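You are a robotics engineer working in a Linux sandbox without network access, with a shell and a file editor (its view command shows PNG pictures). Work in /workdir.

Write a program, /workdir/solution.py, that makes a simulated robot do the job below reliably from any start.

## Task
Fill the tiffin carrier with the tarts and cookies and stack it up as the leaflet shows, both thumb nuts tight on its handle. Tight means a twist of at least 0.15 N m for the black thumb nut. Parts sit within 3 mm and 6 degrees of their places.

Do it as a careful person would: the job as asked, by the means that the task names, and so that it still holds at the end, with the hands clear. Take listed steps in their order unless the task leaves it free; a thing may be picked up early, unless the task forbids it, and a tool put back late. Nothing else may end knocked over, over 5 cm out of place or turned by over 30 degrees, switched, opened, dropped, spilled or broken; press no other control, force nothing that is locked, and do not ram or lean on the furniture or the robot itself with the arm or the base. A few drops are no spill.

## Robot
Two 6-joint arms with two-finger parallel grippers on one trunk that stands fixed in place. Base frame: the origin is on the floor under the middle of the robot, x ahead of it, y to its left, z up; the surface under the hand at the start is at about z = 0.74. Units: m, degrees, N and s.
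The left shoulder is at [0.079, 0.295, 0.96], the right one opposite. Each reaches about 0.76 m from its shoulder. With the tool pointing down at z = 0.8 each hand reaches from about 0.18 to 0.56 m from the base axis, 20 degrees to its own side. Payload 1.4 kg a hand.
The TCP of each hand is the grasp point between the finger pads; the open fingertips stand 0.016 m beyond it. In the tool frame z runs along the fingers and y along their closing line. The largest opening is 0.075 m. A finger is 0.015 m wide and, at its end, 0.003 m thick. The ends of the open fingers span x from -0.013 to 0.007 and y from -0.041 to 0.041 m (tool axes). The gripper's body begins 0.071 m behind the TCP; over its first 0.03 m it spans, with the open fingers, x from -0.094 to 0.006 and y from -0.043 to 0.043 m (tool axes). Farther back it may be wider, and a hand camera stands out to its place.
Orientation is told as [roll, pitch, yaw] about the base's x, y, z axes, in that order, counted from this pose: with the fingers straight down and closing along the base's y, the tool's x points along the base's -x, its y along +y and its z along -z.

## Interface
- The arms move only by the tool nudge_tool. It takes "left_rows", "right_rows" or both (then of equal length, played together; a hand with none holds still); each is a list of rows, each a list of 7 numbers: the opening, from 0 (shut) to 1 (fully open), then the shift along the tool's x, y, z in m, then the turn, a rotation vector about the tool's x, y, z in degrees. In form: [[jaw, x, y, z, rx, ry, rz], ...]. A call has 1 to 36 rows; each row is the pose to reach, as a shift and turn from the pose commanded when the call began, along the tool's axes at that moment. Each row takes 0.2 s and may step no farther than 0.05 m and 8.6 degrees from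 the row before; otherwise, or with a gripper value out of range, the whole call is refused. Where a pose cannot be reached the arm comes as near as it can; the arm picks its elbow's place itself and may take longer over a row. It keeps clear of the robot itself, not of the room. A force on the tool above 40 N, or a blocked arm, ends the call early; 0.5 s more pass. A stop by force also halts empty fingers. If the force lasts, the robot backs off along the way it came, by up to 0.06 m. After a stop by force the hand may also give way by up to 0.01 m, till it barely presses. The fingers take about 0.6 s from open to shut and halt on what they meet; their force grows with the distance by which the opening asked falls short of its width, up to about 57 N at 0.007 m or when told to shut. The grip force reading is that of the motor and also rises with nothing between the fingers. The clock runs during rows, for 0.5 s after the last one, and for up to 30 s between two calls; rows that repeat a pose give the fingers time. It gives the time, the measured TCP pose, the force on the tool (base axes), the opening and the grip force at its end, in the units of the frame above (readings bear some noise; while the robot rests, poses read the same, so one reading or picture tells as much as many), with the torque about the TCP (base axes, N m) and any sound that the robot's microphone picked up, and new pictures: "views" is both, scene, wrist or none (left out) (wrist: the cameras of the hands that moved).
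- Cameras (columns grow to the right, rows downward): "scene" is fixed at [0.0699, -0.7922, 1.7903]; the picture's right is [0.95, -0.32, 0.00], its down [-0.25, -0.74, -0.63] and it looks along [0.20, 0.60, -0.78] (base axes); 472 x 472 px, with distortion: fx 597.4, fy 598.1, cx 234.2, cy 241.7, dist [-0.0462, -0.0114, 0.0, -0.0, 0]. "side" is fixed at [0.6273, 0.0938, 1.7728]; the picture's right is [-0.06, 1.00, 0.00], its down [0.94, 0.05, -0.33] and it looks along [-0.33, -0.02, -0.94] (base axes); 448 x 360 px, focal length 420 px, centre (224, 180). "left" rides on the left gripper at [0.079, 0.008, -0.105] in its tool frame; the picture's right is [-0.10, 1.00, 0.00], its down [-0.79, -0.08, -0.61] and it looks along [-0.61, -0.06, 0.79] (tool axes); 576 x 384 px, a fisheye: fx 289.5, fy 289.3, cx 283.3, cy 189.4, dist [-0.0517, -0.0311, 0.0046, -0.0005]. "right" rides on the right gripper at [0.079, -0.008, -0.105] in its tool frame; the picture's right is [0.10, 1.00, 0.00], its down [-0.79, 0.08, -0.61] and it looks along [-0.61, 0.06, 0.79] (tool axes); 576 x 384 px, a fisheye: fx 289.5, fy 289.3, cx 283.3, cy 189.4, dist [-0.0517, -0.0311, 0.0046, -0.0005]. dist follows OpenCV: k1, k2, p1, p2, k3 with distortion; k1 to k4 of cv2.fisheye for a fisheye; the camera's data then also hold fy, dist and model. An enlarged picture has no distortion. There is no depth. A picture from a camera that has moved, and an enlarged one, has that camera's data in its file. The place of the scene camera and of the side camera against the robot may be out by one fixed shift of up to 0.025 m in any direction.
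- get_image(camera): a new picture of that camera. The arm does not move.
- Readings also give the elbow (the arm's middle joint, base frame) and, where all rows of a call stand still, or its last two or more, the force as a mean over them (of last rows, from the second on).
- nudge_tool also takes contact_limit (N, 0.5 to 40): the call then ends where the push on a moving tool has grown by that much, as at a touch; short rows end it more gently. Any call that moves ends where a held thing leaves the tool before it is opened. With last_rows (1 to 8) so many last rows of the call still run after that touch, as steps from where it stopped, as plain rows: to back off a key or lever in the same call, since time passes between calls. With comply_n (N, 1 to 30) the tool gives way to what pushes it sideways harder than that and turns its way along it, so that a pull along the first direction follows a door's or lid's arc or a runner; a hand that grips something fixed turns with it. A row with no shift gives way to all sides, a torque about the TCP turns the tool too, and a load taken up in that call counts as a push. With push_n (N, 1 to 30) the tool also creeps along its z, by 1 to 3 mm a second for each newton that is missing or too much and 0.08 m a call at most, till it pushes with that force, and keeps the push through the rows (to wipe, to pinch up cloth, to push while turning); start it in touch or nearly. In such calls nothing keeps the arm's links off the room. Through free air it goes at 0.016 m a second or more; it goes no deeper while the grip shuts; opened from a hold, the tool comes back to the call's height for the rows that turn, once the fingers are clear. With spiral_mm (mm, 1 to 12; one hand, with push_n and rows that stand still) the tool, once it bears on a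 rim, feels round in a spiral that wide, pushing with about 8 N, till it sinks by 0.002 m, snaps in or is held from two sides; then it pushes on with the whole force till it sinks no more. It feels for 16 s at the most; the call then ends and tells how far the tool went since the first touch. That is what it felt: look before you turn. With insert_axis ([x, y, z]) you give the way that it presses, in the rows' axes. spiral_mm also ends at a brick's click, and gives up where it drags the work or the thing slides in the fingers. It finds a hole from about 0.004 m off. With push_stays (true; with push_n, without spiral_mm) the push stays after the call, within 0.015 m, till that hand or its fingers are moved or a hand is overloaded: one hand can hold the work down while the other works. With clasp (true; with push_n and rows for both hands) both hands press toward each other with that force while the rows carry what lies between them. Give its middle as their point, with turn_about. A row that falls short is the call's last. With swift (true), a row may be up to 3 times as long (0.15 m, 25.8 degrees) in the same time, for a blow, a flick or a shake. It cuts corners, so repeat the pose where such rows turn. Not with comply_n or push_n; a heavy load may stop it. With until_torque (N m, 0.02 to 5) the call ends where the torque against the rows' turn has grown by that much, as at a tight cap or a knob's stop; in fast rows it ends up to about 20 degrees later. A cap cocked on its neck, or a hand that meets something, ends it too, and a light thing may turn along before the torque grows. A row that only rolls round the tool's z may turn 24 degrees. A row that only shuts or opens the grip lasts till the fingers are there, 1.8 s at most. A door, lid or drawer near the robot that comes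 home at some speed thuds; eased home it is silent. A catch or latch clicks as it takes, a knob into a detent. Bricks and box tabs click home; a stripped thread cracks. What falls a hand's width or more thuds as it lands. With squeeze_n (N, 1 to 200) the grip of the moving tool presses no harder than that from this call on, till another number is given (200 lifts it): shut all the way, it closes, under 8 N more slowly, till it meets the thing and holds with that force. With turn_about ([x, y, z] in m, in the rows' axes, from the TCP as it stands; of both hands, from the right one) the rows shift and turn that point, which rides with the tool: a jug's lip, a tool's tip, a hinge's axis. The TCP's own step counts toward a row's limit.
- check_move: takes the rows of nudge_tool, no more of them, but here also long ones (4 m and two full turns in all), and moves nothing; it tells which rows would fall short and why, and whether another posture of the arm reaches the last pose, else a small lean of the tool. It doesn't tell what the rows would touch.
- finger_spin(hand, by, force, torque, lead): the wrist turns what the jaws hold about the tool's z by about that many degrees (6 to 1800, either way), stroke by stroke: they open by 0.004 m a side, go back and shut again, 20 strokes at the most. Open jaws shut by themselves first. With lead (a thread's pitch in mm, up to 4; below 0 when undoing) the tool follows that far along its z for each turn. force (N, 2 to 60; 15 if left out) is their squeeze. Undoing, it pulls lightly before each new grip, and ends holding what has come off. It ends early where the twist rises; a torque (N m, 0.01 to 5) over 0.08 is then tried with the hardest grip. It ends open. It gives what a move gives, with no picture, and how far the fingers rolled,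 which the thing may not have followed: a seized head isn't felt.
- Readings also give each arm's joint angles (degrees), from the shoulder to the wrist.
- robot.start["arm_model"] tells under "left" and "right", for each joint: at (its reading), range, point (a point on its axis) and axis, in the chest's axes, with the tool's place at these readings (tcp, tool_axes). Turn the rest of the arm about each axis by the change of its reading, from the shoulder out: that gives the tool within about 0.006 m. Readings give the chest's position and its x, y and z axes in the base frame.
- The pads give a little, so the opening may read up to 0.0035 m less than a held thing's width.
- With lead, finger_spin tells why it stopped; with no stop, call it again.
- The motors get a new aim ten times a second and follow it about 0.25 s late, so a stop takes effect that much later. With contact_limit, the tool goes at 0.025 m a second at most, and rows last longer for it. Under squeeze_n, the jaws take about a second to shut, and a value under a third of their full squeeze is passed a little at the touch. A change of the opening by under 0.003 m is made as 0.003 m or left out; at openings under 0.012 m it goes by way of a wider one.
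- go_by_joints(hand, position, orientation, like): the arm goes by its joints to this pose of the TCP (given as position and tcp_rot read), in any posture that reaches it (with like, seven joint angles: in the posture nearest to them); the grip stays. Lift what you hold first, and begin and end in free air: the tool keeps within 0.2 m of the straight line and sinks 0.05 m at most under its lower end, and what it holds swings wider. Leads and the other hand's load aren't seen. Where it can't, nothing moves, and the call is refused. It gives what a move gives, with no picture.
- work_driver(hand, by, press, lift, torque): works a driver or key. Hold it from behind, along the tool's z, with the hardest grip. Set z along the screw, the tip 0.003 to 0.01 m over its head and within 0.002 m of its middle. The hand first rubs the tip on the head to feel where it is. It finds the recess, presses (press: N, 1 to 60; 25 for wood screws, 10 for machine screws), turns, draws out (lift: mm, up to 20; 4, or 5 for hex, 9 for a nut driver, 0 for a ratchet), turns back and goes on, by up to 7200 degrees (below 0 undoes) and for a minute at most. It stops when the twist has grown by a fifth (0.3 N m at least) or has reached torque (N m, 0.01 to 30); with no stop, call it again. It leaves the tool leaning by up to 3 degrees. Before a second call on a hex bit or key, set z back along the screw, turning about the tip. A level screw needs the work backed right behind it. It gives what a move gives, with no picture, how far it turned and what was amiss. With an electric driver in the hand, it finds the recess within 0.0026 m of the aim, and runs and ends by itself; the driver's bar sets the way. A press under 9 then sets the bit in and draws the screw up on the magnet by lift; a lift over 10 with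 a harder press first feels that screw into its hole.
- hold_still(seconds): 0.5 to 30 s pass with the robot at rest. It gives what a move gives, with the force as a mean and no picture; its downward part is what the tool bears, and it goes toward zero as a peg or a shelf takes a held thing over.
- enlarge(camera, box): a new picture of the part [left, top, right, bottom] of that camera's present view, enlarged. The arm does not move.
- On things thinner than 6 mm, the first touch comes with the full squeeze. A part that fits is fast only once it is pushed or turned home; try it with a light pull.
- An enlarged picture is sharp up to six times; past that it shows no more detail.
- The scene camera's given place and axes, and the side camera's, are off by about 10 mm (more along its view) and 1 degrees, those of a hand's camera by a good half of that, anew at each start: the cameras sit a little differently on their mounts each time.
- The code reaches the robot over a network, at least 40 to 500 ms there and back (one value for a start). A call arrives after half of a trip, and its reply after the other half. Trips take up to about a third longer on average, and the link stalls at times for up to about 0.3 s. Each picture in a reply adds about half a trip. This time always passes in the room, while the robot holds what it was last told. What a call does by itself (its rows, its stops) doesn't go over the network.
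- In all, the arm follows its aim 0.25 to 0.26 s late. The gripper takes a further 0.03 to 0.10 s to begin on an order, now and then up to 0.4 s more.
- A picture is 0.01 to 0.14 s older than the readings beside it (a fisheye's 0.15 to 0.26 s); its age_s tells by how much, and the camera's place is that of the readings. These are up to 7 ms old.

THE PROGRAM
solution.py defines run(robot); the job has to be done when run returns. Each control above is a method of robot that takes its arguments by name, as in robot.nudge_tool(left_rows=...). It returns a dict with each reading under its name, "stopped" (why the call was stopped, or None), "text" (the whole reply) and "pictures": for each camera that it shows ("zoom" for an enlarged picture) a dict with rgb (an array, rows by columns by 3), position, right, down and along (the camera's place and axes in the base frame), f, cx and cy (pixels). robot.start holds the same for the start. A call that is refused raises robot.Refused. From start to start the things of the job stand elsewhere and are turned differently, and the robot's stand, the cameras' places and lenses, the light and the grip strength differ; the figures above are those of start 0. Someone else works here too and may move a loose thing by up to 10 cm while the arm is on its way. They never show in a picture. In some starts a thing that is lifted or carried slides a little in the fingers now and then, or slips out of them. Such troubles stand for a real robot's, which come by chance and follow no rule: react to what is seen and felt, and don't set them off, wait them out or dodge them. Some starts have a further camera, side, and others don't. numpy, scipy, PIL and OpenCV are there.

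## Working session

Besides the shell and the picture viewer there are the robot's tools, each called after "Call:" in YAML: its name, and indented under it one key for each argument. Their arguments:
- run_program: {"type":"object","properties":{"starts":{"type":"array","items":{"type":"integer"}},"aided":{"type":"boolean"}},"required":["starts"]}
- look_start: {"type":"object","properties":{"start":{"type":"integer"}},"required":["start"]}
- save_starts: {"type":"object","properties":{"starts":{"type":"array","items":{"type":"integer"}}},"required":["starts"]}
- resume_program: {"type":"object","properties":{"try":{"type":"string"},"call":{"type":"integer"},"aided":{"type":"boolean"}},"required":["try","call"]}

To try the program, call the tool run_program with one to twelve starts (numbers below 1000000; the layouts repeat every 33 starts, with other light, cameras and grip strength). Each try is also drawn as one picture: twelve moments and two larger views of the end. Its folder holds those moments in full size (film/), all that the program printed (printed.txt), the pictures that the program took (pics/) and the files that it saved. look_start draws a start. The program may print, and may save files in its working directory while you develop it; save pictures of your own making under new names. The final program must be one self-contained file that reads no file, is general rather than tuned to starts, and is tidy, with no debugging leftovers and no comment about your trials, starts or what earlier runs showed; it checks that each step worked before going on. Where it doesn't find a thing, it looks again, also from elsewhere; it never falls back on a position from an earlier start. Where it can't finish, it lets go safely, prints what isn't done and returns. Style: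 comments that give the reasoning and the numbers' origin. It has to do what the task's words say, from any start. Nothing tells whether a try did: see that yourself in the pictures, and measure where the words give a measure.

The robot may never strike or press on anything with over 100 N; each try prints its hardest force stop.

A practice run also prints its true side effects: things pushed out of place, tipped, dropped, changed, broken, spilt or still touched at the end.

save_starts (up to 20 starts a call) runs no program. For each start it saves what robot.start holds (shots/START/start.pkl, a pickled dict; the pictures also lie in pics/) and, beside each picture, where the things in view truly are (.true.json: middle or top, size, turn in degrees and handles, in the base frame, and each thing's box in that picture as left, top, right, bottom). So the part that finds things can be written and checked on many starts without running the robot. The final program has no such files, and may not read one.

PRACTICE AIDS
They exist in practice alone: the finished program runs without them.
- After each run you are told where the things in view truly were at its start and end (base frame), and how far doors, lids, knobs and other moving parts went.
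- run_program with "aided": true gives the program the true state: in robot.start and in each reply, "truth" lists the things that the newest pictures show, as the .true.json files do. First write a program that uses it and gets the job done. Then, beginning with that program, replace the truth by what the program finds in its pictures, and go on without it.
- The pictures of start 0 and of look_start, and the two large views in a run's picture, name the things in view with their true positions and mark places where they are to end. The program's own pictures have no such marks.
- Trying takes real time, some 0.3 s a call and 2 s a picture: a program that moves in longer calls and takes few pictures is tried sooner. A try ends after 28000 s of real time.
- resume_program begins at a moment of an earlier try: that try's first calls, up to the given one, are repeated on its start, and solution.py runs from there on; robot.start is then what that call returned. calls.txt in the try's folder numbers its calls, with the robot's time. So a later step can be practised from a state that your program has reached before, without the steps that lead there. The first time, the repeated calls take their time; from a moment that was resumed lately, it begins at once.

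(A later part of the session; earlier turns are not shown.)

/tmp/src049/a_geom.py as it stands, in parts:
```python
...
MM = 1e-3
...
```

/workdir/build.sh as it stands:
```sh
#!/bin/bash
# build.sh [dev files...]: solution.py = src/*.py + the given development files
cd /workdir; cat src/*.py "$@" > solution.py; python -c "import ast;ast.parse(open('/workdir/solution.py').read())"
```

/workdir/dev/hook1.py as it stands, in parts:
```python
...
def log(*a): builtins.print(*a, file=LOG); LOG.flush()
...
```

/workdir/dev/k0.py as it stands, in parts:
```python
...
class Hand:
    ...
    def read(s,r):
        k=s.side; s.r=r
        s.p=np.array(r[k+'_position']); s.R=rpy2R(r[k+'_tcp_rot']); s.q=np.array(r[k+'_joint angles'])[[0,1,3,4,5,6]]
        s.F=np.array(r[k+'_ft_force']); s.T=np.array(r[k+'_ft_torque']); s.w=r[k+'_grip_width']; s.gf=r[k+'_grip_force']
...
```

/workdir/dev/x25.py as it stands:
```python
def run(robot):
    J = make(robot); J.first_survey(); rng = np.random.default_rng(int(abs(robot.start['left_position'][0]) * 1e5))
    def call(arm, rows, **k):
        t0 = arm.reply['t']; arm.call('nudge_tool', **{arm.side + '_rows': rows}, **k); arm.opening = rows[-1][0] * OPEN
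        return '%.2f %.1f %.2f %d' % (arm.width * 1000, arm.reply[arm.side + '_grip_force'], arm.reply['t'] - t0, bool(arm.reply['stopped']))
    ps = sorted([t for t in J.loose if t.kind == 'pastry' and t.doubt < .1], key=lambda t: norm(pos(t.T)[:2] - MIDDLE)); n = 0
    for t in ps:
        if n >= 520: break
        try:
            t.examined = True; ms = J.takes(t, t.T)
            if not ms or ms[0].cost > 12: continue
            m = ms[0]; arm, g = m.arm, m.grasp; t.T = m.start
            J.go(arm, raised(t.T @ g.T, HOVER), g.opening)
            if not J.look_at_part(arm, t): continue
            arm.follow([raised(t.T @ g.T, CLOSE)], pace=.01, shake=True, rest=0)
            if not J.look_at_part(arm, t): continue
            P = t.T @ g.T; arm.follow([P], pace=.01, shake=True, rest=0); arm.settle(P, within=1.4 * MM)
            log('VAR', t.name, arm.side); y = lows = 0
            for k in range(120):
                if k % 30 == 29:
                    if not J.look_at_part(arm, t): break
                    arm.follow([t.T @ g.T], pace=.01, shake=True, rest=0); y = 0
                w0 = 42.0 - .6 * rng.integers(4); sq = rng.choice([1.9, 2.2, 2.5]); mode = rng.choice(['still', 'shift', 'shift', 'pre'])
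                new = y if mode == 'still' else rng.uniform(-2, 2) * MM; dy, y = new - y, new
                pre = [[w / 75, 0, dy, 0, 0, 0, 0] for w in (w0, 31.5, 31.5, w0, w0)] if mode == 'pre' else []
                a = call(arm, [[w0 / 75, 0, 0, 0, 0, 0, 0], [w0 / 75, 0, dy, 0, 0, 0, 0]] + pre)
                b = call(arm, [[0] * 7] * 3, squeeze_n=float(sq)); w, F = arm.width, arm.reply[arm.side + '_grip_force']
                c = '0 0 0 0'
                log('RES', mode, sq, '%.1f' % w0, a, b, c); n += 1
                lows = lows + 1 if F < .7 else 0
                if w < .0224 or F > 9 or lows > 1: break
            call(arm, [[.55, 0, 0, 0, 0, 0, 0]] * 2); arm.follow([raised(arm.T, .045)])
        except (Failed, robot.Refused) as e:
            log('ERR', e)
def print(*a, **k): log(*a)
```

```bash
cd /workdir; sed -n '20,40p' dev/x20.py | cut -c1-220; echo; sed -n '1,40p' dev/x21.py | grep -v "^ *J\.\|arm.follow\|look_at" | cut -c1-240; grep -h RES runs/041_start13/log.txt | head -24 | cut -c1-150
```

```text
    for xy, target, sq, ramp in (((.555, -.18), 26.3, 200, 0), ((.538, -.037), 26.3, 3, 0), ((.23, -.247), 26.3, 200, 1), ((.548, .03), 25.8, 200, 1)):
        t = min(J.loose, key=lambda t: norm(pos(t.T)[:2] - xy)); t.examined = True
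        m = [m for m in J.takes(t, t.T) if m.arm.side == 'right'][0]; arm, g = m.arm, m.grasp; t.T = m.start
        J.go(arm, raised(t.T @ g.T, CLOSE), g.opening)
        for k in range(5):
            if not J.look_at_part(arm, t): log('lost'); break
            P = t.T @ g.T; arm.follow([P], pace=.01, shake=True, rest=0); out = []
            if ramp: arm.grip(.032, rows=2, squeeze_n=sq)
            arm.grip(target * MM, rows=3, squeeze_n=sq); out.append(st(arm))
            arm.follow([raised(P, .03)], pace=.01); out.append('up ' + st(arm))
            u = t.at(raised(t.T, .03)); out.append('seen %s' % refit(u, arm.look(u.corners(.01)), [3, 3, 3, 3, 3, 3], None))
            arm.follow([raised(P, -.003)], pace=.005, shake=True); out.append('press ' + st(arm))
            arm.follow([raised(P, .001)], pace=.005); arm.grip(g.opening); out.append(st(arm))
            arm.follow([raised(P, CLOSE)], pace=.01, rest=0)
            log('RES', target, sq, ramp, t.name, ' '.join(out))
        arm.follow([raised(arm.T, .04)])
    # the camera's height: come down beside a pastry with a flat hand
    t = min(J.loose, key=lambda t: norm(pos(t.T)[:2] - [.625, -.089])); t.examined = True
    for tilt in (56, 62):
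        P = flat([.63, -.125, TABLE], 17) @ Grasp((0, 0, 13.4), 0, tilt, 5.5, 0, 0).T
        log('clear', Gripper.at(.041).clearance(P, J.balls()), Gripper.at(.041).lowest(P) - TABLE, R.margin(P))

def run(robot):
    J = make(robot); J.first_survey(); checkpoint(J)
    def st(arm): return '%.1f/%.1f%s' % (arm.width * 1000, arm.reply[arm.side + '_grip_force'], '!' if arm.reply['stopped'] else '')
    def rows(arm, ws, jig=0.0, **k):
        arm.call('nudge_tool', **{arm.side + '_rows': [[w / 75, 0, 0, 0, 0, 0, jig * (i % 2)] for i, w in enumerate(ws)]}, **k); arm.opening = ws[-1] * MM; return st(arm)
    variants = {
        'A': lambda a: [rows(a, [26.4] * 4)],
        'B': lambda a: [rows(a, [32.6] * 3), rows(a, [29.5] * 3), rows(a, [26.4] * 3)],
        'H': lambda a: [rows(a, [31] * 3), rows(a, [26.4] * 4)],
        'C': lambda a: [rows(a, [35.7] * 2 + [32.6] * 4 + [29.5] * 4 + [26.4] * 4)],
        'E': lambda a: [rows(a, [30.5] * 3), rows(a, [27.4] * 4)],
        'D': lambda a: [rows(a, list(np.linspace(38, 26.4, 20)) + [26.4] * 2)],
    }
    order = list('BHCEDA')
    ps = [t for t in J.loose if t.kind == 'pastry' and t.doubt < .1]
    ps.sort(key=lambda t: norm(pos(t.T)[:2] - MIDDLE))
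    for t in ps:
        if not order: break
        try:
            t.examined = True
            ms = J.takes(t, t.T)
            if not ms or ms[0].cost > 6: continue
            m = ms[0]; arm, g = m.arm, m.grasp; t.T = m.start
            v = order.pop(0); log('VAR', v, t.name, f1(pos(t.T) * 1000), arm.side)
            for k in range(14):
                t0 = arm.reply['t']; out = variants[v](arm); dt = arm.reply['t'] - t0
                last = arm.opening * 1000
                if k % 2: out.append('again ' + rows(arm, [last] * 3))
                if k % 7 == 6:
                log('RES', v, '%.1fs' % dt, ' '.join(out))
                rows(arm, [41.4] * 2)
        except (Failed, robot.Refused) as e:
            log('ERR', e)
RES S1 28.1/0.4@2.0
RES S1 28.3/0.6@2.1
RES S1 28.3/0.3@2.0
RES S1 25.9/2.1@2.1
RES S1 28.1/0.9@2.1
RES S1 28.3/0.9@2.0
RES S1 28.3/0.3@2.1
RES S1 28.3/0.4@2.1 up 28.3/0.7 down 28.3/0.6
RES S1 28.6/0.2@2.1
RES S1 24.0/5.1@2.6
RES S1 28.1/0.7@2.1
RES S1 28.3/1.2@2.1
RES S1 28.3/0.4@2.1
RES S1 28.6/0.5@2.1
RES S1 28.6/0.4@2.1
RES S1 25.2/3.1@2.6 up 25.2/2.7 down 25.2/2.9
RES S1 28.3/0.8@2.1
RES S1 28.3/0.4@2.1
RES S1 28.6/0.8@2.1
RES S1 24.0/4.3@2.6
RES S1 28.3/0.9@2.1
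RES S1 28.3/0.9@2.1
RES S1 28.3/0.5@2.1
RES S1 28.6/1.1@2.1 up 28.6/0.5 down 24.7/3.5
```

```bash
cd /workdir; for s in 1 3 9 13; do echo "== $s"; grep -h -E "RES|VAR" runs/040_start$s/log.txt | awk '/VAR/{printf "\n%s: ",$2} /RES/{printf "%s ", $(NF>6&&$0~/up/?NF:NF)}' | cut -c1-170; done; echo; grep -h RES runs/040_start9/log.txt | head -44 | cut -c5-120 | paste - - | column -t -s $'\t'
```

```text
== 1

B: 25.6/1.9! 25.9/2.0 26.3/2.2! 25.6/2.8 25.6/2.3! 25.6/2.4 25.9/2.2 25.9/2.7 25.6/2.9 26.3/1.8 25.9/2.4! 25.6/2.5 25.9/2.2 25.9/2.5 
H: 26.3/1.7! 26.6/1.8 25.9/2.6! 26.3/1.8 26.6/1.7 25.6/2.9 25.2/3.4 26.3/1.6 26.6/1.6 25.6/2.2 25.9/1.8! 25.9/2.8 26.3/2.0! 26.6/1.1 
C: 25.2/3.1 25.6/2.2 25.2/2.9 25.9/3.0 25.6/3.3! 25.9/2.9 25.6/2.4 25.9/2.3 25.6/3.1 25.9/2.5 25.6/2.8 25.9/2.5 25.6/2.6! 25.9/1.9 
E: 27.4/1.6! 27.4/0.9 27.7/1.2 26.3/2.2 27.4/1.0! 27.7/0.9 26.3/2.5 27.4/1.3 25.9/2.7! 26.3/2.2 27.7/0.8 26.6/2.1 23.8/5.4! 27.0/0.1 
D: 25.6/2.8 25.2/2.8 27.0/1.4 25.6/2.6 25.9/2.9 25.6/2.3 27.4/0.0 26.3/0.8 26.3/0.4 26.3/0.6 26.3/0.2 26.6/0.3 26.6/1.0 26.6/0.1 
A: 24.8/3.2! 26.3/1.7 26.6/1.8 25.9/2.1 26.3/2.9! 26.6/1.6 25.6/2.9 25.6/2.3 25.2/3.9! 26.3/1.6 26.6/2.0 25.9/2.7 25.6/1.9! 25.9/2.6 
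== 3

B: 26.3/1.9! 25.8/2.5 24.1/4.0! 26.3/1.2 25.8/2.3! 25.5/2.4 25.8/2.3 26.6/1.2 23.8/4.3! 25.5/2.9 23.8/4.5! 26.6/2.0 26.6/1.8 26.3/0.0 
H: 26.6/2.0! 26.9/1.7 25.2/2.3! 26.6/1.9 26.6/0.9 24.9/3.8 25.2/3.3 26.6/1.8 26.9/1.4 25.5/3.2 26.6/1.2 24.9/3.2 26.3/1.8! 26.6/1.6 
C: 26.0/2.5! 26.6/1.6 25.8/2.4! 26.3/2.2 26.6/1.6 26.0/2.1 26.6/1.6 26.0/3.0 26.3/2.1! 26.6/1.7 26.3/2.1! 26.6/1.3 26.0/2.2! 26.3/2.3 
E: 27.4/1.6! 27.7/0.1 27.7/0.0 27.7/0.0 27.7/0.1 27.7/0.0 27.7/0.0 27.7/0.2 27.7/0.0 27.7/0.0 27.7/0.1 27.7/0.0 27.7/0.0 27.7/0.1 
D: 27.4/0.2 26.3/0.2 25.5/0.7 26.6/0.7 25.8/1.1 25.8/0.9 25.8/0.1 25.8/1.2 26.0/0.1 26.0/0.5 26.3/0.0 26.3/0.1 26.3/0.5 26.3/0.6 
A: 26.6/1.8 26.3/1.4 26.6/1.7 24.9/3.8 26.3/2.6! 26.6/1.8 26.3/0.0 26.3/0.2 26.3/0.0 26.3/0.1 26.3/0.0 26.3/0.1 26.3/0.0 26.3/0.0 
== 9

B: 24.6/3.8 25.1/3.7 26.7/0.1 26.7/0.0 26.7/0.1 26.7/0.1 26.7/0.0 26.7/0.2 26.7/0.1 26.7/0.2 26.7/0.0 26.7/0.0 26.7/0.0 26.7/0.1 
H: 25.4/3.3! 25.4/2.6 25.9/2.7! 25.4/3.4 25.1/3.2! 24.8/3.8 25.1/3.4 25.1/3.2 25.1/3.0 26.5/2.2 25.1/2.8! 25.1/3.3 25.1/3.3! 25.4/3.5 
C: 24.8/3.7 26.5/1.7 25.9/2.4 26.5/2.3 26.7/0.1 26.7/0.0 26.7/0.1 26.7/0.1 26.7/0.0 26.7/0.1 26.7/0.1 26.7/0.0 26.7/0.0 26.7/0.0 
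E: 27.3/1.2! 27.3/1.0 27.3/0.2! 27.3/0.0 27.3/0.0 27.3/0.0 27.3/0.1 27.3/0.1 27.3/0.1 27.3/0.0 27.3/0.1 27.3/0.1 27.3/0.1 27.3/0.1 
D: 27.3/0.1 26.5/0.1 26.5/0.1 26.5/0.3 25.7/0.3 25.7/0.6 25.9/0.6 25.9/0.2 25.9/0.0 25.9/1.2 25.9/0.1 25.9/0.1 25.9/0.0 25.9/0.1 
A: 25.4/3.1! 24.8/4.3 25.7/2.3! 25.7/3.0 25.1/2.5! 26.5/2.4 25.1/3.7 25.1/3.9 26.2/2.2! 25.1/3.6 25.4/2.1! 25.4/2.2 25.1/2.2! 26.2/1.4 
== 13

B: 26.4/1.9! 25.9/2.8 26.2/2.5! 25.7/3.0 26.2/2.5! 26.4/1.2 25.9/2.3 26.4/2.2 25.9/2.7! 26.2/2.6 26.9/0.1 26.9/0.1 26.9/0.0 26.9/0.1 
H: 26.4/2.0! 26.6/1.6 24.7/3.7! 25.2/3.2 26.4/1.9! 26.6/1.8 25.2/2.3 26.6/1.4 24.7/3.3! 25.2/3.0 26.4/1.9! 26.6/2.1 25.2/2.8! 26.4/2.1 
C: 25.9/2.1! 26.4/1.7 25.9/2.4! 25.9/1.7 26.4/1.8! 25.9/2.7 25.2/2.7 25.7/2.7 26.2/1.8! 26.4/1.7 25.9/1.8! 25.4/3.2 25.9/1.7! 25.2/2.6 
E: 27.6/1.5! 27.1/0.0 27.1/0.1 27.1/0.1 27.1/0.1 27.1/0.1 27.1/0.1 27.1/0.1 27.1/0.1 27.1/0.2 27.1/0.0 27.1/0.1 27.1/0.1 27.1/0.1 
D: 26.9/1.4 25.4/2.5 27.1/0.0 28.3/0.0 26.2/0.1 26.2/0.1 26.2/0.0 28.3/0.0 28.3/0.0 26.2/0.0 26.2/0.0 26.2/0.0 26.2/0.2 26.2/0.0 
A: 26.4/2.2! 26.6/2.1 25.0/3.7! 26.4/2.3 26.6/2.6 26.4/0.0 26.4/0.1 26.4/0.1 26.4/0.1 26.4/0.0 26.4/0.1 26.4/0.0 26.4/0.1 26.4/0.1 
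bash: column: command not found
```

```bash
cd /workdir; cat > /tmp/g9.py <<'E'
import sys
ALL=[]
for run in ('050','051'):
    sys.argv=['',run]; exec(open('/tmp/g6.py').read().split("if __name__")[0])
    for s in set(r['s'] for r in R):
      for m in set(r['mode'] for r in R):
        if m=='jig': continue
        rr=[r for r in R if r['s']==s and r['mode']==m]
        if not rr: continue
        med=np.percentile([r['t'] for r in rr],40)
        for r in rr: r['re']=r['t']-med>.33; r['dent']=r['w']<21.9 or r['F']>9; r['run']=run
        ALL+=rr
import pickle; pickle.dump(ALL,open('/tmp/ALL.pkl','wb'))
W=sorted(set(r['w0'] for r in ALL)); print('      ',''.join('%14.1f'%w for w in W))
for sq in sorted(set(r['sq'] for r in ALL)):
    out=''
    for w in W:
        rr=[r for r in ALL if r['sq']==sq and r['w0']==w]
        out+='%14s'%('%d/%d/%d'%(sum(r['dent'] for r in rr),sum(r['re'] for r in rr),len(rr)) if rr else '')
    print('%5.1f '%sq,out)
bins=np.arange(20.5,29.6,.5)
print('bins',' '.join('%4.1f'%b for b in bins[:-1]))
for w in W:
  for re_ in (0,1):
    rr=[r['w'] for r in ALL if r['w0']==w and r['re']==re_ and r['sq']<2.3]
    print('%4.1f'%w if not re_ else ' re ',' '.join('%4d'%x if x else '   .' for x in np.histogram(rr,bins)[0]))
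E
python /tmp/g9.py
```

```text
                 40.2          40.5          40.8          41.1          41.4          42.0
  1.5          0/7/35        1/5/29       2/10/38        1/3/31        3/5/34              
  1.8          2/5/33       2/13/39        1/8/29        1/7/29        3/5/37              
  1.9        6/40/155                    0/21/145                     0/6/154      5/20/158
  2.1          1/4/29        3/7/31        1/2/32        0/5/42        2/3/32              
  2.2        6/36/164                    3/23/186                    1/11/174      2/35/161
  2.5        1/32/150                    2/13/166                    5/28/161      3/38/149
bins 20.5 21.0 21.5 22.0 22.5 23.0 23.5 24.0 24.5 25.0 25.5 26.0 26.5 27.0 27.5 28.0 28.5 29.0
40.2    .    .    .    .    .    .   24   99   59   39   17    5    1   66   13    1    .    .
 re     2    4    5    2    8   25   22   14    4    2    .    .    3    1    .    .    .    .
40.5    .    .    .    .    .    .    .   16   12   12   10    9    2    8    5    .    .    .
 re     .    .    .    1    .    8   10    5    1    .    .    .    .    .    .    .    .    .
40.8    .    .    .    .    .    3    1   62  112   73   49   32   29    1    4    .    .    .
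 re     .    .    2    2    4   12   23    3   10    2    1    2    .    3    .    .    .    .
41.1    .    .    .    .    .    .    .    1   21   21   15   11   13    3    1    1    .    .
 re     .    .    .    .    1    .    6    3    3    1    .    .    .    1    .    .    .    .
41.4    .    .    .    .    2    2    2    2   76  116   64   42   63   31    .    1    .    .
 re     .    .    1    4    6    .    5    6    4    2    1    .    .    .    .    .    .    .
42.0    .    .    .    .    1    9    9   20    6   29   30   48   77   34    1    .    .    .
 re     .    1    2    7    8   16    9    4    1    1    1    .    3    .    .    .    .    .
```

```bash
cd /workdir; python - <<'E'
s=open('dev/x25.py').read()
a=s.index("                w0 = 42.0"); b=s.index("                log('RES', mode")
s=s[:a]+"""                sq, w0 = [(1.0, 38.7), (1.0, 39.3), (1.0, 39.9), (1.0, 40.5), (1.3, 39.3), (1.3, 39.9), (1.3, 40.5), (1.3, 41.1), (1.9, 41.2), (1.9, 41.2)][rng.integers(10)]; mode = 'shift'
                new = rng.uniform(-1.5, 1.5) * MM; dy, y = new - y, new
                a = call(arm, [[w0 / 75, 0, 0, 0, 0, 0, 0], [w0 / 75, 0, dy, 0, 0, 0, 0]])
                b = call(arm, [[0] * 7] * 3, squeeze_n=float(sq)); w, F = arm.width, arm.reply[arm.side + '_grip_force']
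                c = call(arm, [[0] * 7] * 4) if k % 3 == 0 else '0 0 0 0'
"""+s[b:]
s=s.replace("lows + 1 if F < .7","lows + 1 if F < .3").replace("if w < .0224 or F > 9 or lows > 1","if w < .0219 or F > 9 or lows > 2").replace("n >= 520","n >= 400")
open('dev/x26.py','w').write(s)
E
./build.sh dev/hook0.py dev/hook1.py dev/x26.py
```

```text
(no output)
```

Call:
run_program:
  starts: [142,146,148,151,156,163,138]

```text
start 142: the program ran to its end; ended at 2034 s after 1136 calls; force stops 0; side effects: tiffin pineapple2 broken; tiffin chocolate3 broken; tiffin cashew2 broken; picture: runs/052_start142/film.png
truly, at the start (base frame, m): tiffin carrier base middle [0.519, -0.015, 0.803], turned -103.0 degrees; green tiffin tier middle [0.361, 0.31, 0.755], turned -96.0 degrees; baked pineapple tart middle [0.558, -0.187, 0.759], turned -118.0 degrees; baked pineapple tart middle [0.587, -0.294, 0.759], turned -65.0 degrees; baked pineapple tart middle [0.63, -0.063, 0.751], turned -143.0 degrees; baked pineapple tart middle [0.679, 0.03, 0.751], turned -154.0 degrees; yellow tiffin tier middle [0.385, 0.149, 0.755], turned 1.0 degrees; chocolate tart middle [0.48, -0.351, 0.751], turned -6.0 degrees; chocolate tart middle [0.312, -0.078, 0.751], turned -162.0 degrees; chocolate tart middle [0.431, -0.145, 0.759], turned -172.0 degrees; chocolate tart middle [0.426, -0.338, 0.751], turned 159.0 degrees; pink tiffin tier middle [0.619, 0.324, 0.755], turned -59.0 degrees; cashew cookie middle [0.355, -0.403, 0.751], turned 160.0 degrees; cashew cookie middle [0.683, -0.148, 0.751], turned 74.0 degrees; cashew cookie middle [0.307, -0.131, 0.751], turned 98.0 degrees; cashew cookie middle [0.667, -0.211, 0.751], turned -153.0 degrees
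truly, at the end (base frame, m): tiffin carrier base middle [0.519, -0.015, 0.803], turned -103.0 degrees; green tiffin tier middle [0.361, 0.31, 0.755], turned -96.0 degrees; baked pineapple tart middle [0.558, -0.186, 0.759], turned -117.0 degrees; baked pineapple tart middle [0.632, -0.305, 0.754], turned 177.0 degrees; baked pineapple tart middle [0.63, -0.063, 0.751], turned -144.0 degrees; baked pineapple tart middle [0.685, 0.028, 0.751], turned -153.0 degrees; yellow tiffin tier middle [0.385, 0.149, 0.755], turned 1.0 degrees; chocolate tart middle [0.479, -0.351, 0.751], turned -7.0 degrees; chocolate tart middle [0.317, -0.088, 0.751], turned -165.0 degrees; chocolate tart middle [0.431, -0.144, 0.759], turned -172.0 degrees; chocolate tart middle [0.43, -0.341, 0.751], turned 163.0 degrees; pink tiffin tier middle [0.619, 0.324, 0.755], turned -59.0 degrees; cashew cookie middle [0.355, -0.403, 0.751], turned 160.0 degrees; cashew cookie middle [0.684, -0.147, 0.751], turned 75.0 degrees; cashew cookie middle [0.316, -0.143, 0.751], turned 98.0 degrees; cashew cookie middle [0.667, -0.211, 0.751], turned -153.0 degrees

start 146: the program ran to its end; ended at 1924 s after 1112 calls; force stops 0; side effects: tiffin pineapple0 broken; tiffin pineapple1 broken; tiffin pineapple2 broken; tiffin chocolate3 broken; tiffin cashew2 broken; tiffin cashew3 broken; picture: runs/052_start146/film.png
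truly, at the start (base frame, m): tiffin carrier base middle [0.492, 0.008, 0.803], turned 4.0 degrees; green tiffin tier middle [0.31, 0.305, 0.755], turned -95.0 degrees; baked pineapple tart middle [0.536, -0.137, 0.751], turned 107.0 degrees; baked pineapple tart middle [0.284, -0.213, 0.759], turned 29.0 degrees; baked pineapple tart middle [0.543, -0.28, 0.751], turned 176.0 degrees; baked pineapple tart middle [0.396, -0.176, 0.759], turned 12.0 degrees; yellow tiffin tier middle [0.285, 0.146, 0.755], turned 5.0 degrees; chocolate tart middle [0.208, -0.151, 0.751], turned -8.0 degrees; chocolate tart middle [0.487, -0.282, 0.759], turned -162.0 degrees; chocolate tart middle [0.297, -0.402, 0.751], turned 175.0 degrees; chocolate tart middle [0.608, -0.189, 0.751], turned -179.0 degrees; pink tiffin tier middle [0.498, 0.31, 0.755], turned 95.0 degrees; cashew cookie middle [0.468, -0.134, 0.759], turned -155.0 degrees; cashew cookie middle [0.354, -0.362, 0.751], turned 109.0 degrees; cashew cookie middle [0.48, -0.189, 0.759], turned -140.0 degrees; cashew cookie middle [0.256, -0.109, 0.755], turned 94.0 degrees
truly, at the end (base frame, m): tiffin carrier base middle [0.492, 0.008, 0.803], turned 4.0 degrees; green tiffin tier middle [0.31, 0.305, 0.755], turned -95.0 degrees; baked pineapple tart middle [0.543, -0.137, 0.751], turned 112.0 degrees; baked pineapple tart middle [0.285, -0.213, 0.759], turned 24.0 degrees; baked pineapple tart middle [0.543, -0.281, 0.751], turned 174.0 degrees; baked pineapple tart middle [0.396, -0.176, 0.759], turned 12.0 degrees; yellow tiffin tier middle [0.285, 0.146, 0.755], turned 5.0 degrees; chocolate tart middle [0.21, -0.149, 0.751], turned -14.0 degrees; chocolate tart middle [0.504, -0.283, 0.754], turned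 -112.0 degrees; chocolate tart middle [0.3, -0.401, 0.751], turned 166.0 degrees; chocolate tart middle [0.62, -0.183, 0.751], turned 176.0 degrees; pink tiffin tier middle [0.498, 0.31, 0.755], turned 95.0 degrees; cashew cookie middle [0.468, -0.134, 0.759], turned -155.0 degrees; cashew cookie middle [0.353, -0.362, 0.751], turned 110.0 degrees; cashew cookie middle [0.485, -0.187, 0.759], turned -143.0 degrees; cashew cookie middle [0.256, -0.107, 0.755], turned 94.0 degrees

start 148: the program ran to its end; ended at 1573 s after 955 calls; force stops 0; side effects: tiffin chocolate0 broken; tiffin cashew0 broken; tiffin cashew1 broken; picture: runs/052_start148/film.png
truly, at the start (base frame, m): tiffin carrier base middle [0.456, 0.142, 0.803], turned 21.0 degrees; green tiffin tier middle [0.318, 0.468, 0.755], turned -82.0 degrees; baked pineapple tart middle [0.273, -0.045, 0.759], turned -50.0 degrees; baked pineapple tart middle [0.22, -0.111, 0.751], turned 121.0 degrees; baked pineapple tart middle [0.477, -0.064, 0.759], turned -80.0 degrees; baked pineapple tart middle [0.219, 0.167, 0.751], turned -28.0 degrees; yellow tiffin tier middle [0.271, 0.303, 0.755], turned -4.0 degrees; chocolate tart middle [0.256, 0.094, 0.751], turned -105.0 degrees; chocolate tart middle [0.23, -0.194, 0.751], turned -63.0 degrees; chocolate tart middle [0.406, -0.048, 0.759], turned -91.0 degrees; chocolate tart middle [0.363, -0.132, 0.759], turned 99.0 degrees; pink tiffin tier middle [0.496, 0.483, 0.755], turned -52.0 degrees; cashew cookie middle [0.46, -0.009, 0.759], turned 101.0 degrees; cashew cookie middle [0.346, -0.195, 0.751], turned 118.0 degrees; cashew cookie middle [0.21, 0.032, 0.751], turned 89.0 degrees; cashew cookie middle [0.342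, 0.007, 0.759], turned 167.0 degrees
truly, at the end (base frame, m): tiffin carrier base middle [0.456, 0.142, 0.803], turned 21.0 degrees; green tiffin tier middle [0.318, 0.468, 0.755], turned -82.0 degrees; baked pineapple tart middle [0.273, -0.045, 0.759], turned -50.0 degrees; baked pineapple tart middle [0.22, -0.111, 0.751], turned 121.0 degrees; baked pineapple tart middle [0.477, -0.064, 0.759], turned -80.0 degrees; baked pineapple tart middle [0.219, 0.163, 0.751], turned -30.0 degrees; yellow tiffin tier middle [0.271, 0.303, 0.755], turned -4.0 degrees; chocolate tart middle [0.256, 0.095, 0.751], turned -105.0 degrees; chocolate tart middle [0.23, -0.198, 0.751], turned -68.0 degrees; chocolate tart middle [0.406, -0.048, 0.759], turned -91.0 degrees; chocolate tart middle [0.363, -0.132, 0.759], turned 97.0 degrees; pink tiffin tier middle [0.496, 0.483, 0.755], turned -52.0 degrees; cashew cookie middle [0.462, -0.003, 0.759], turned 98.0 degrees; cashew cookie middle [0.351, -0.196, 0.751], turned 113.0 degrees; cashew cookie middle [0.21, 0.031, 0.751], turned 90.0 degrees; cashew cookie middle [0.342, 0.007, 0.759], turned 167.0 degrees

start 151: the program ran to its end; ended at 1295 s after 645 calls; force stops 0; side effects: tiffin pineapple0 broken; tiffin chocolate2 broken; tiffin cashew1 broken; tiffin cashew2 broken; tiffin cashew3 broken; picture: runs/052_start151/film.png
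truly, at the start (base frame, m): tiffin carrier base middle [0.461, -0.036, 0.803], turned -91.0 degrees; green tiffin tier middle [0.264, 0.268, 0.755], turned -2.0 degrees; baked pineapple tart middle [0.203, -0.3, 0.751], turned 80.0 degrees; baked pineapple tart middle [0.327, -0.293, 0.759], turned 115.0 degrees; baked pineapple tart middle [0.466, -0.155, 0.756], turned -43.0 degrees; baked pineapple tart middle [0.323, -0.225, 0.759], turned 85.0 degrees; yellow tiffin tier middle [0.296, 0.094, 0.755], turned -1.0 degrees; chocolate tart middle [0.206, -0.223, 0.751], turned 13.0 degrees; chocolate tart middle [0.407, -0.198, 0.759], turned 151.0 degrees; chocolate tart middle [0.356, -0.41, 0.751], turned -57.0 degrees; chocolate tart middle [0.44, -0.329, 0.759], turned 93.0 degrees; pink tiffin tier middle [0.575, 0.286, 0.755], turned 39.0 degrees; cashew cookie middle [0.564, -0.019, 0.751], turned 138.0 degrees; cashew cookie middle [0.553, -0.314, 0.751], turned 59.0 degrees; cashew cookie middle [0.232, -0.408, 0.751], turned -87.0 degrees; cashew cookie middle [0.268, -0.124, 0.751], turned -7.0 degrees
truly, at the end (base frame, m): tiffin carrier base middle [0.461, -0.036, 0.803], turned -91.0 degrees; green tiffin tier middle [0.264, 0.268, 0.755], turned -2.0 degrees; baked pineapple tart middle [0.204, -0.299, 0.751], turned 88.0 degrees; baked pineapple tart middle [0.327, -0.293, 0.759], turned 115.0 degrees; baked pineapple tart middle [0.465, -0.153, 0.755], turned -45.0 degrees; baked pineapple tart middle [0.323, -0.225, 0.759], turned 85.0 degrees; yellow tiffin tier middle [0.296, 0.094, 0.755], turned -1.0 degrees; chocolate tart middle [0.205, -0.222, 0.751], turned 7.0 degrees; chocolate tart middle [0.407, -0.198, 0.759], turned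 151.0 degrees; chocolate tart middle [0.357, -0.411, 0.751], turned -60.0 degrees; chocolate tart middle [0.44, -0.329, 0.759], turned 93.0 degrees; pink tiffin tier middle [0.575, 0.286, 0.755], turned 39.0 degrees; cashew cookie middle [0.575, -0.015, 0.751], turned 139.0 degrees; cashew cookie middle [0.553, -0.313, 0.751], turned 59.0 degrees; cashew cookie middle [0.231, -0.409, 0.751], turned -88.0 degrees; cashew cookie middle [0.268, -0.13, 0.751], turned -8.0 degrees

start 156: the program ran to its end; ended at 2035 s after 1109 calls; force stops 0; side effects: tiffin chocolate1 broken; tiffin chocolate2 broken; tiffin chocolate3 broken; tiffin cashew0 broken; tiffin cashew2 broken; tiffin cashew3 broken; picture: runs/052_start156/film.png
truly, at the start (base frame, m): tiffin carrier base middle [0.468, 0.001, 0.803], turned -92.0 degrees; green tiffin tier middle [0.336, 0.327, 0.755], turned -54.0 degrees; baked pineapple tart middle [0.339, -0.212, 0.759], turned 89.0 degrees; baked pineapple tart middle [0.564, -0.146, 0.751], turned 16.0 degrees; baked pineapple tart middle [0.569, 0.016, 0.751], turned 49.0 degrees; baked pineapple tart middle [0.502, -0.231, 0.759], turned 12.0 degrees; yellow tiffin tier middle [0.352, 0.152, 0.755], turned 2.0 degrees; chocolate tart middle [0.389, -0.193, 0.759], turned -141.0 degrees; chocolate tart middle [0.388, -0.275, 0.759], turned -41.0 degrees; chocolate tart middle [0.403, -0.123, 0.759], turned 84.0 degrees; chocolate tart middle [0.289, -0.133, 0.754], turned 129.0 degrees; pink tiffin tier middle [0.588, 0.35, 0.755], turned -172.0 degrees; cashew cookie middle [0.33, -0.334, 0.751], turned -160.0 degrees; cashew cookie middle [0.621, -0.169, 0.751], turned -29.0 degrees; cashew cookie middle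 [0.278, -0.198, 0.751], turned 117.0 degrees; cashew cookie middle [0.631, -0.246, 0.751], turned -119.0 degrees
truly, at the end (base frame, m): tiffin carrier base middle [0.468, 0.001, 0.803], turned -92.0 degrees; green tiffin tier middle [0.336, 0.327, 0.755], turned -54.0 degrees; baked pineapple tart middle [0.339, -0.211, 0.759], turned 89.0 degrees; baked pineapple tart middle [0.564, -0.146, 0.751], turned 15.0 degrees; baked pineapple tart middle [0.599, -0.013, 0.751], turned 41.0 degrees; baked pineapple tart middle [0.502, -0.231, 0.759], turned 11.0 degrees; yellow tiffin tier middle [0.352, 0.152, 0.755], turned 2.0 degrees; chocolate tart middle [0.39, -0.193, 0.759], turned -141.0 degrees; chocolate tart middle [0.389, -0.274, 0.759], turned -45.0 degrees; chocolate tart middle [0.411, -0.123, 0.759], turned 75.0 degrees; chocolate tart middle [0.289, -0.129, 0.751], turned 135.0 degrees; pink tiffin tier middle [0.588, 0.35, 0.755], turned -172.0 degrees; cashew cookie middle [0.334, -0.335, 0.751], turned -157.0 degrees; cashew cookie middle [0.621, -0.171, 0.751], turned -30.0 degrees; cashew cookie middle [0.281, -0.197, 0.751], turned 113.0 degrees; cashew cookie middle [0.631, -0.247, 0.751], turned -118.0 degrees

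start 163: the program ran to its end; ended at 1453 s after 707 calls; force stops 0; side effects: tiffin pineapple0 broken; tiffin pineapple2 broken; tiffin chocolate0 broken; tiffin chocolate2 broken; tiffin chocolate3 broken; picture: runs/052_start163/film.png
truly, at the start (base frame, m): tiffin carrier base middle [0.5, -0.016, 0.803], turned -8.0 degrees; green tiffin tier middle [0.292, 0.375, 0.755], turned 164.0 degrees; baked pineapple tart middle [0.205, -0.133, 0.751], turned -10.0 degrees; baked pineapple tart middle [0.217, -0.285, 0.751], turned -115.0 degrees; baked pineapple tart middle [0.269, -0.047, 0.751], turned 59.0 degrees; baked pineapple tart middle [0.425, -0.283, 0.759], turned -12.0 degrees; yellow tiffin tier middle [0.3, 0.155, 0.755], turned -3.0 degrees; chocolate tart middle [0.206, -0.007, 0.751], turned -19.0 degrees; chocolate tart middle [0.408, -0.195, 0.759], turned -121.0 degrees; chocolate tart middle [0.36, -0.352, 0.751], turned 102.0 degrees; chocolate tart middle [0.295, -0.353, 0.751], turned -162.0 degrees; pink tiffin tier middle [0.49, 0.303, 0.755], turned 178.0 degrees; cashew cookie middle [0.458, -0.174, 0.759], turned -81.0 degrees; cashew cookie middle [0.523, -0.121, 0.751], turned -159.0 degrees; cashew cookie middle [0.328, -0.208, 0.759], turned -21.0 degrees; cashew cookie middle [0.538, -0.272, 0.751], turned 154.0 degrees
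truly, at the end (base frame, m): tiffin carrier base middle [0.5, -0.016, 0.803], turned -8.0 degrees; green tiffin tier middle [0.292, 0.375, 0.755], turned 164.0 degrees; baked pineapple tart middle [0.206, -0.133, 0.751], turned -11.0 degrees; baked pineapple tart middle [0.217, -0.284, 0.751], turned -119.0 degrees; baked pineapple tart middle [0.269, -0.047, 0.751], turned 60.0 degrees; baked pineapple tart middle [0.425, -0.283, 0.759], turned -12.0 degrees; yellow tiffin tier middle [0.3, 0.155, 0.755], turned -3.0 degrees; chocolate tart middle [0.206, -0.006, 0.751], turned -20.0 degrees; chocolate tart middle [0.408, -0.195, 0.759], turned -121.0 degrees; chocolate tart middle [0.36, -0.352, 0.751], turned 101.0 degrees; chocolate tart middle [0.296, -0.352, 0.751], turned -171.0 degrees; pink tiffin tier middle [0.49, 0.303, 0.755], turned 178.0 degrees; cashew cookie middle [0.458, -0.174, 0.759], turned -81.0 degrees; cashew cookie middle [0.538, -0.217, 0.751], turned -159.0 degrees; cashew cookie middle [0.328, -0.208, 0.759], turned -21.0 degrees; cashew cookie middle [0.54, -0.273, 0.751], turned 158.0 degrees

start 138: the program ran to its end; ended at 2073 s after 1282 calls; force stops 0; side effects: tiffin pineapple0 broken; tiffin chocolate0 broken; tiffin chocolate1 broken; picture: runs/052_start138/film.png
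truly, at the start (base frame, m): tiffin carrier base middle [0.479, 0.098, 0.803], turned -86.0 degrees; green tiffin tier middle [0.344, 0.423, 0.755], turned -92.0 degrees; baked pineapple tart middle [0.379, 0.037, 0.751], turned -56.0 degrees; baked pineapple tart middle [0.523, -0.204, 0.755], turned 149.0 degrees; baked pineapple tart middle [0.62, -0.07, 0.751], turned -173.0 degrees; baked pineapple tart middle [0.412, -0.263, 0.751], turned -86.0 degrees; yellow tiffin tier middle [0.313, 0.231, 0.755], turned 3.0 degrees; chocolate tart middle [0.253, 0.008, 0.751], turned 67.0 degrees; chocolate tart middle [0.612, 0.016, 0.751], turned 110.0 degrees; chocolate tart middle [0.485, -0.026, 0.759], turned -68.0 degrees; chocolate tart middle [0.359, -0.125, 0.759], turned 6.0 degrees; pink tiffin tier middle [0.478, 0.428, 0.755], turned -90.0 degrees; cashew cookie middle [0.603, 0.071, 0.751], turned -20.0 degrees; cashew cookie middle [0.623, -0.19, 0.751], turned 68.0 degrees; cashew cookie middle [0.389, -0.045, 0.759], turned -50.0 degrees; cashew cookie middle [0.547, -0.024, 0.755], turned 162.0 degrees
truly, at the end (base frame, m): tiffin carrier base middle [0.479, 0.098, 0.803], turned -86.0 degrees; green tiffin tier middle [0.344, 0.423, 0.755], turned -92.0 degrees; baked pineapple tart middle [0.38, 0.04, 0.751], turned -57.0 degrees; baked pineapple tart middle [0.523, -0.205, 0.755], turned 149.0 degrees; baked pineapple tart middle [0.619, -0.07, 0.751], turned -172.0 degrees; baked pineapple tart middle [0.449, -0.261, 0.751], turned -102.0 degrees; yellow tiffin tier middle [0.313, 0.231, 0.755], turned 3.0 degrees; chocolate tart middle [0.257, 0.003, 0.751], turned 61.0 degrees; chocolate tart middle [0.614, 0.014, 0.751], turned 107.0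 degrees; chocolate tart middle [0.485, -0.026, 0.759], turned -68.0 degrees; chocolate tart middle [0.359, -0.125, 0.759], turned 6.0 degrees; pink tiffin tier middle [0.478, 0.428, 0.755], turned -90.0 degrees; cashew cookie middle [0.625, 0.061, 0.751], turned -15.0 degrees; cashew cookie middle [0.623, -0.19, 0.751], turned 68.0 degrees; cashew cookie middle [0.406, -0.033, 0.759], turned -57.0 degrees; cashew cookie middle [0.548, -0.023, 0.755], turned 161.0 degrees
```

```bash
cd /workdir; cat > /tmp/g10.py <<'E'
import sys
sys.argv=['','052']; exec(open('/tmp/g6.py').read().split("if __name__")[0])
for s in set(r['s'] for r in R):
    rr=[r for r in R if r['s']==s]; med=np.percentile([r['t'] for r in rr],40)
    for r in rr: r['re']=r['t']-med>.33; r['dent']=r['w']<21.9 or r['F']>9 or 0<r['w2']<21.9; r['late']=r['w2'] and r['w']-r['w2']>1
bins=np.arange(20.5,30.6,.5)
print('                              ',' '.join('%4.1f'%b for b in bins[:-1]))
for k in sorted(set((r['sq'],r['w0']) for r in R)):
    rr=[r for r in R if (r['sq'],r['w0'])==k]
    print(k,'n%4d re%3d d%2d late%2d'%(len(rr),sum(r['re'] for r in rr),sum(r['dent'] for r in rr),sum(bool(r['late']) for r in rr)),' '.join('%4d'%x if x else '   .' for x in np.histogram([r['w'] for r in rr],bins)[0]), sum(r['w']>30.5 for r in rr))
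for r in R:
    if r['dent'] and r['sq']>1.5: print(r['s'],r['name'],r['k'],r['w'],r['F'],r['t'],r['re'],r['w2'])
E
python /tmp/g10.py
```

```text
                               20.5 21.0 21.5 22.0 22.5 23.0 23.5 24.0 24.5 25.0 25.5 26.0 26.5 27.0 27.5 28.0 28.5 29.0 29.5 30.0
(1.0, 38.7) n 245 re 29 d 6 late 2    .    .    2    1    1    3   10   27   21   29   50    7   33   49    .    4    8    .    .    . 0
(1.0, 39.3) n 252 re 15 d 2 late 0    .    .    .    1    2    .    1    4    6   14   43   11   53   82   31    2    1    .    .    . 0
(1.0, 39.9) n 264 re 22 d 4 late 3    .    .    1    .    2    3    6    6    4    2    4    6   33  126   49   16    5    .    .    . 0
(1.0, 40.5) n 254 re 49 d 8 late 2    1    .    1    1    .    3    7   21   14   14   14    2    3   52   75   38    6    .    .    . 0
(1.3, 39.3) n 287 re 18 d 5 late 1    2    .    1    2    2    5    5   10    9   13   43   16   60   92   25    2    .    .    .    . 0
(1.3, 39.9) n 257 re 35 d 8 late 5    1    .    1    .    4    2   17   15   14    8    6    4   28  109   41    5    .    .    .    . 0
(1.3, 40.5) n 246 re 59 d 7 late 3    .    .    .    2    6    2   19   39   27   27   16    4    1   36   50   17    .    .    .    . 0
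(1.3, 41.1) n 250 re 87 d10 late 2    1    .    .    5    2    5   31   35   24   37   25   11   18    6   25   25    .    .    .    . 0
(1.9, 41.2) n 472 re 48 d 8 late 1    .    .    2    3    1    8   19   15  125  141   38   27   67   23    .    .    .    .    .    . 0
138 pineapple 93 0.0 18.5 3.6 True 0.0
142 pineapple 20 21.9 19.1 2.6 True 0.0
146 chocolate 93 22.9 16.1 2.8 True 0.0
151 cashew 54 21.6 8.1 2.9 True 0.0
151 cashew 6 22.0 11.0 2.7 True 0.0
156 pineapple 104 15.9 0.3 2.7 True 0.0
156 cashew 1 23.7 12.7 2.7 True 22.6
163 chocolate 120 19.9 5.8 3.1 True 0.0
```

```bash
cd /workdir; grep -n -A12 "variants = {" dev/x22.py | cut -c1-200; for r in 041 042; do cat runs/${r}_start*/log.txt | awk '/^RES/{split($3,a,"[/@]"); n[$2]++; if(a[1]<22.5||a[2]>9)d[$2]++; if(a[2]<0.25)z[$2]++} END{for(k in n) printf "%s n%d dent%d zero%d; ",k,n[k],d[k],z[k]; print ""}'; done; grep -h "RES" runs/041_start*/log.txt | awk '{print $2}' | sort | uniq -c | tr '\n' ' '; grep -h -A8 "variants = {" runs/041_start13/*.py 2>/dev/null | cut -c1-200; ls runs/041_start13 | head -20 | tr '\n' ' '
```

```text
8:    variants = {
9-        'S2': lambda a, k: [rows(a, [0] * 3, squeeze_n=2)],
10-        'S2.5': lambda a, k: [rows(a, [0] * 3, squeeze_n=2.5)],
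11-        'S3': lambda a, k: [rows(a, [0] * 3, squeeze_n=3)],
12-        'S1.6': lambda a, k: [rows(a, [0] * 3, squeeze_n=1.6)],
13-        'P28': lambda a, k: [rows(a, [28.3] * 3, squeeze_n=200)],
14-    }
15-    order = list(variants) * 2
16-    ps = [t for t in J.loose if t.kind == 'pastry' and t.doubt < .1]
17-    ps.sort(key=lambda t: norm(pos(t.T)[:2] - MIDDLE))
18-    for t in ps:
19-        if not order: break
20-        try:
S1 n240 dent38 zero4; S2 n240 dent15 zero2; J1 n168 dent0 zero62; J n216 dent0 zero52; P1 n216 dent2 zero133; 
S2.5 n167 dent11 zero0; S2 n345 dent3 zero1; S3 n223 dent8 zero0; P28 n252 dent1 zero224; S1.6 n285 dent2 zero1; 
    216 J     168 J1     216 P1     240 S1     240 S2     variants = {
        'S1': lambda a, k: [rows(a, [0] * 3, squeeze_n=1)],
        'S2': lambda a, k: [rows(a, [0] * 3, squeeze_n=2)],
        'P1': lambda a, k: [rows(a, [26.4] * 3, squeeze_n=1.5)],
        'J': lambda a, k: [rows(a, [26.4] * 4, jig=.6, squeeze_n=200)],
        'J1': lambda a, k: [rows(a, [26.4], jig=.6 * (-1) ** k, squeeze_n=200)],
    }
    order = list(variants) * 2
    ps = [t for t in J.loose if t.kind == 'pastry' and t.doubt < .1]
calls.log calls.txt ck_0034.pkl film film.png log.txt o_0316.jpg o_0318.jpg o_0376.jpg o_0378.jpg o_0436.jpg o_0438.jpg o_0496.jpg o_0498.jpg o_0556.jpg o_0558.jpg o_0616.jpg o_0618.jpg o_0676.jpg o_0678.jpg 
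```

```bash
cd /workdir; cat >> /tmp/g10.py <<'E'
print()
for s in sorted(set(r['s'] for r in R)):
    print(s,' | '.join('%s %.1f/%.1f: %.1f F%.1f t%.1f%s'%(r['name'][:4],r['sq'],r['w0'],r['w'],r['F'],r['t'],' >%.1f F%.1f'%(r['w2'],r['F2']) if r['w2'] else '') for r in R if r['s']==s and r['dent']))
    print('    median t %.2f'%np.median([r['t'] for r in R if r['s']==s]))
E
python /tmp/g10.py | tail -15
```

```text
138 pine 1.3/41.1: 22.1 F12.1 t2.6 >19.9 F6.2 | choc 1.3/41.1: 22.1 F12.6 t2.5 >17.8 F4.0 | choc 1.3/39.3: 21.7 F4.3 t2.6 | cash 1.3/41.1: 22.8 F17.9 t2.7 | pine 1.0/40.5: 20.8 F10.7 t2.7 | pine 1.9/41.2: 0.0 F18.5 t3.6
    median t 2.00
142 cash 1.0/40.5: 23.1 F14.6 t2.5 | pine 1.9/41.2: 21.9 F19.1 t2.6 | pine 1.3/40.5: 22.8 F14.5 t2.7 >21.9 F5.3 | cash 1.3/40.5: 24.0 F18.6 t2.8 | cash 1.0/39.3: 23.7 F15.4 t2.7 | choc 1.0/39.9: 19.8 F14.3 t3.0 >17.1 F1.2 | pine 1.0/40.5: 0.9 F0.0 t3.5 | choc 1.0/39.9: 25.5 F12.3 t2.6 >24.6 F3.3
    median t 2.10
146 pine 1.3/39.9: 19.9 F6.7 t2.9 | cash 1.0/38.7: 23.1 F14.8 t2.3 | cash 1.0/39.9: 21.8 F16.4 t2.6 >19.9 F5.1 | pine 1.3/40.5: 22.5 F13.9 t2.6 | choc 1.0/38.7: 23.3 F15.2 t2.3 | choc 1.3/40.5: 23.1 F15.1 t2.5 | choc 1.0/40.5: 0.0 F11.9 t3.4 | pine 1.3/40.5: 22.3 F11.9 t2.6 >20.8 F5.1 | cash 1.0/38.7: 23.9 F13.0 t2.4 | choc 1.9/41.2: 22.9 F16.1 t2.8
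    median t 2.05
148 cash 1.3/39.9: 20.9 F9.6 t3.1 | choc 1.0/38.7: 23.6 F10.8 t2.3 >22.0 F5.0 | choc 1.3/41.1: 22.0 F15.7 t2.5 | cash 1.3/41.1: 23.2 F13.5 t2.4 | cash 1.3/40.5: 22.4 F11.2 t2.5 | pine 1.3/39.3: 22.4 F12.8 t2.5 >22.4 F5.2 | choc 1.0/39.9: 25.8 F14.3 t2.5 >23.2 F5.2
    median t 2.00
151 cash 1.0/39.3: 0.0 F13.0 t3.6 | pine 1.3/41.1: 22.3 F13.2 t2.7 | cash 1.9/41.2: 21.6 F8.1 t2.9 | cash 1.0/40.5: 21.6 F5.1 t2.8 | pine 1.3/41.1: 22.3 F14.2 t2.8 | choc 1.0/40.5: 22.3 F6.4 t2.8 >17.3 F6.5 | choc 1.3/39.3: 20.5 F0.9 t2.6 | cash 1.9/41.2: 22.0 F11.0 t2.7
    median t 2.30
156 choc 1.3/39.9: 21.8 F17.4 t2.8 >20.4 F5.5 | pine 1.9/41.2: 15.9 F0.3 t2.7 | choc 1.3/39.9: 23.7 F8.0 t2.6 >20.4 F5.4 | choc 1.0/38.7: 21.8 F3.0 t2.1 >22.2 F3.1 | pine 1.0/38.7: 21.8 F6.8 t2.5 >21.8 F4.8 | cash 1.3/39.9: 22.6 F5.6 t2.7 >17.4 F10.5 | cash 1.3/39.3: 20.7 F2.1 t2.5 | cash 1.9/41.2: 23.7 F12.7 t2.7 >22.6 F5.1 | choc 1.3/40.5: 22.9 F19.2 t2.7 | cash 1.3/39.9: 28.1 F1.8 t2.2 >20.0 F15.4 | cash 1.3/39.9: 20.0 F4.8 t2.9 | cash 1.0/40.5: 23.3 F17.2 t2.6 >21.5 F5.4
    median t 2.20
163 pine 1.3/39.3: 23.5 F17.1 t2.8 >20.5 F5.4 | choc 1.3/41.1: 20.9 F12.2 t3.1 >21.5 F4.8 | pine 1.3/41.1: 23.5 F15.7 t3.1 | cash 1.3/39.9: 22.7 F15.1 t2.6 >21.8 F5.1 | pine 1.0/40.5: 25.7 F11.5 t2.7 >25.4 F3.4 | choc 1.3/41.1: 23.1 F13.4 t2.8 | choc 1.9/41.2: 19.9 F5.8 t3.1
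    median t 2.30
```

```bash
cd /workdir; grep -n "jig" dev/x24.py | cut -c1-250; for s in 142 146 148 151 156 163 138; do python - <<E
import re,numpy as np
L=[l for l in open('runs/052_start$s/log.txt') if l.startswith('RES')]
print($s, 'open call t', np.percentile([float(l.split()[6]) for l in L],[10,50,90]), 'hold call', np.percentile([float(l.split()[14]) for l in L if float(l.split()[14])],[10,50,90]))
E
done; grep -h "RES jig" runs/050_start*/log.txt | head -5
```

```text
23:                w0 = 41.4 - .3 * rng.integers(5); sq = rng.choice([1.5, 1.8, 2.1]); mode = rng.choice(['plain', 'plain', 'jig', 'one'])
26:                rows = {'plain': [[0] * 7] * 3, 'one': [[0] * 7], 'jig': [[0, 0, 0, 0, 0, 0, .3 * ((i + 1) % 2)] for i in range(8)]}[mode]
142 open call t [1.2 1.3 1.3] hold call [1.41 1.5  1.5 ]
146 open call t [1.2 1.3 1.3] hold call [1.4 1.5 1.5]
148 open call t [1.1 1.2 1.2] hold call [1.3 1.4 1.4]
151 open call t [1.4 1.4 1.5] hold call [1.6 1.6 1.7]
156 open call t [1.3 1.3 1.4] hold call [1.5 1.5 1.6]
163 open call t [1.5 1.5 1.6] hold call [1.7 1.7 1.8]
138 open call t [1.1 1.2 1.2] hold call [1.3 1.4 1.4]
RES jig 2.1 41.1 40.90 0.1 1.00 0 24.80 4.0 2.20 0 24.80 3.2 1.00 0
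RES jig 1.8 41.1 40.90 0.0 1.20 0 24.80 3.6 2.20 0 24.80 4.0 1.00 0
RES jig 1.8 41.1 40.90 0.1 1.20 0 26.40 2.1 2.20 0 26.40 1.7 0.90 0
RES jig 2.1 40.2 39.90 0.1 1.20 0 24.00 4.9 2.20 0 24.00 4.2 1.00 0
RES jig 1.5 40.8 40.80 0.1 1.20 0 25.30 2.8 2.20 0 25.30 2.7 1.00 0
```

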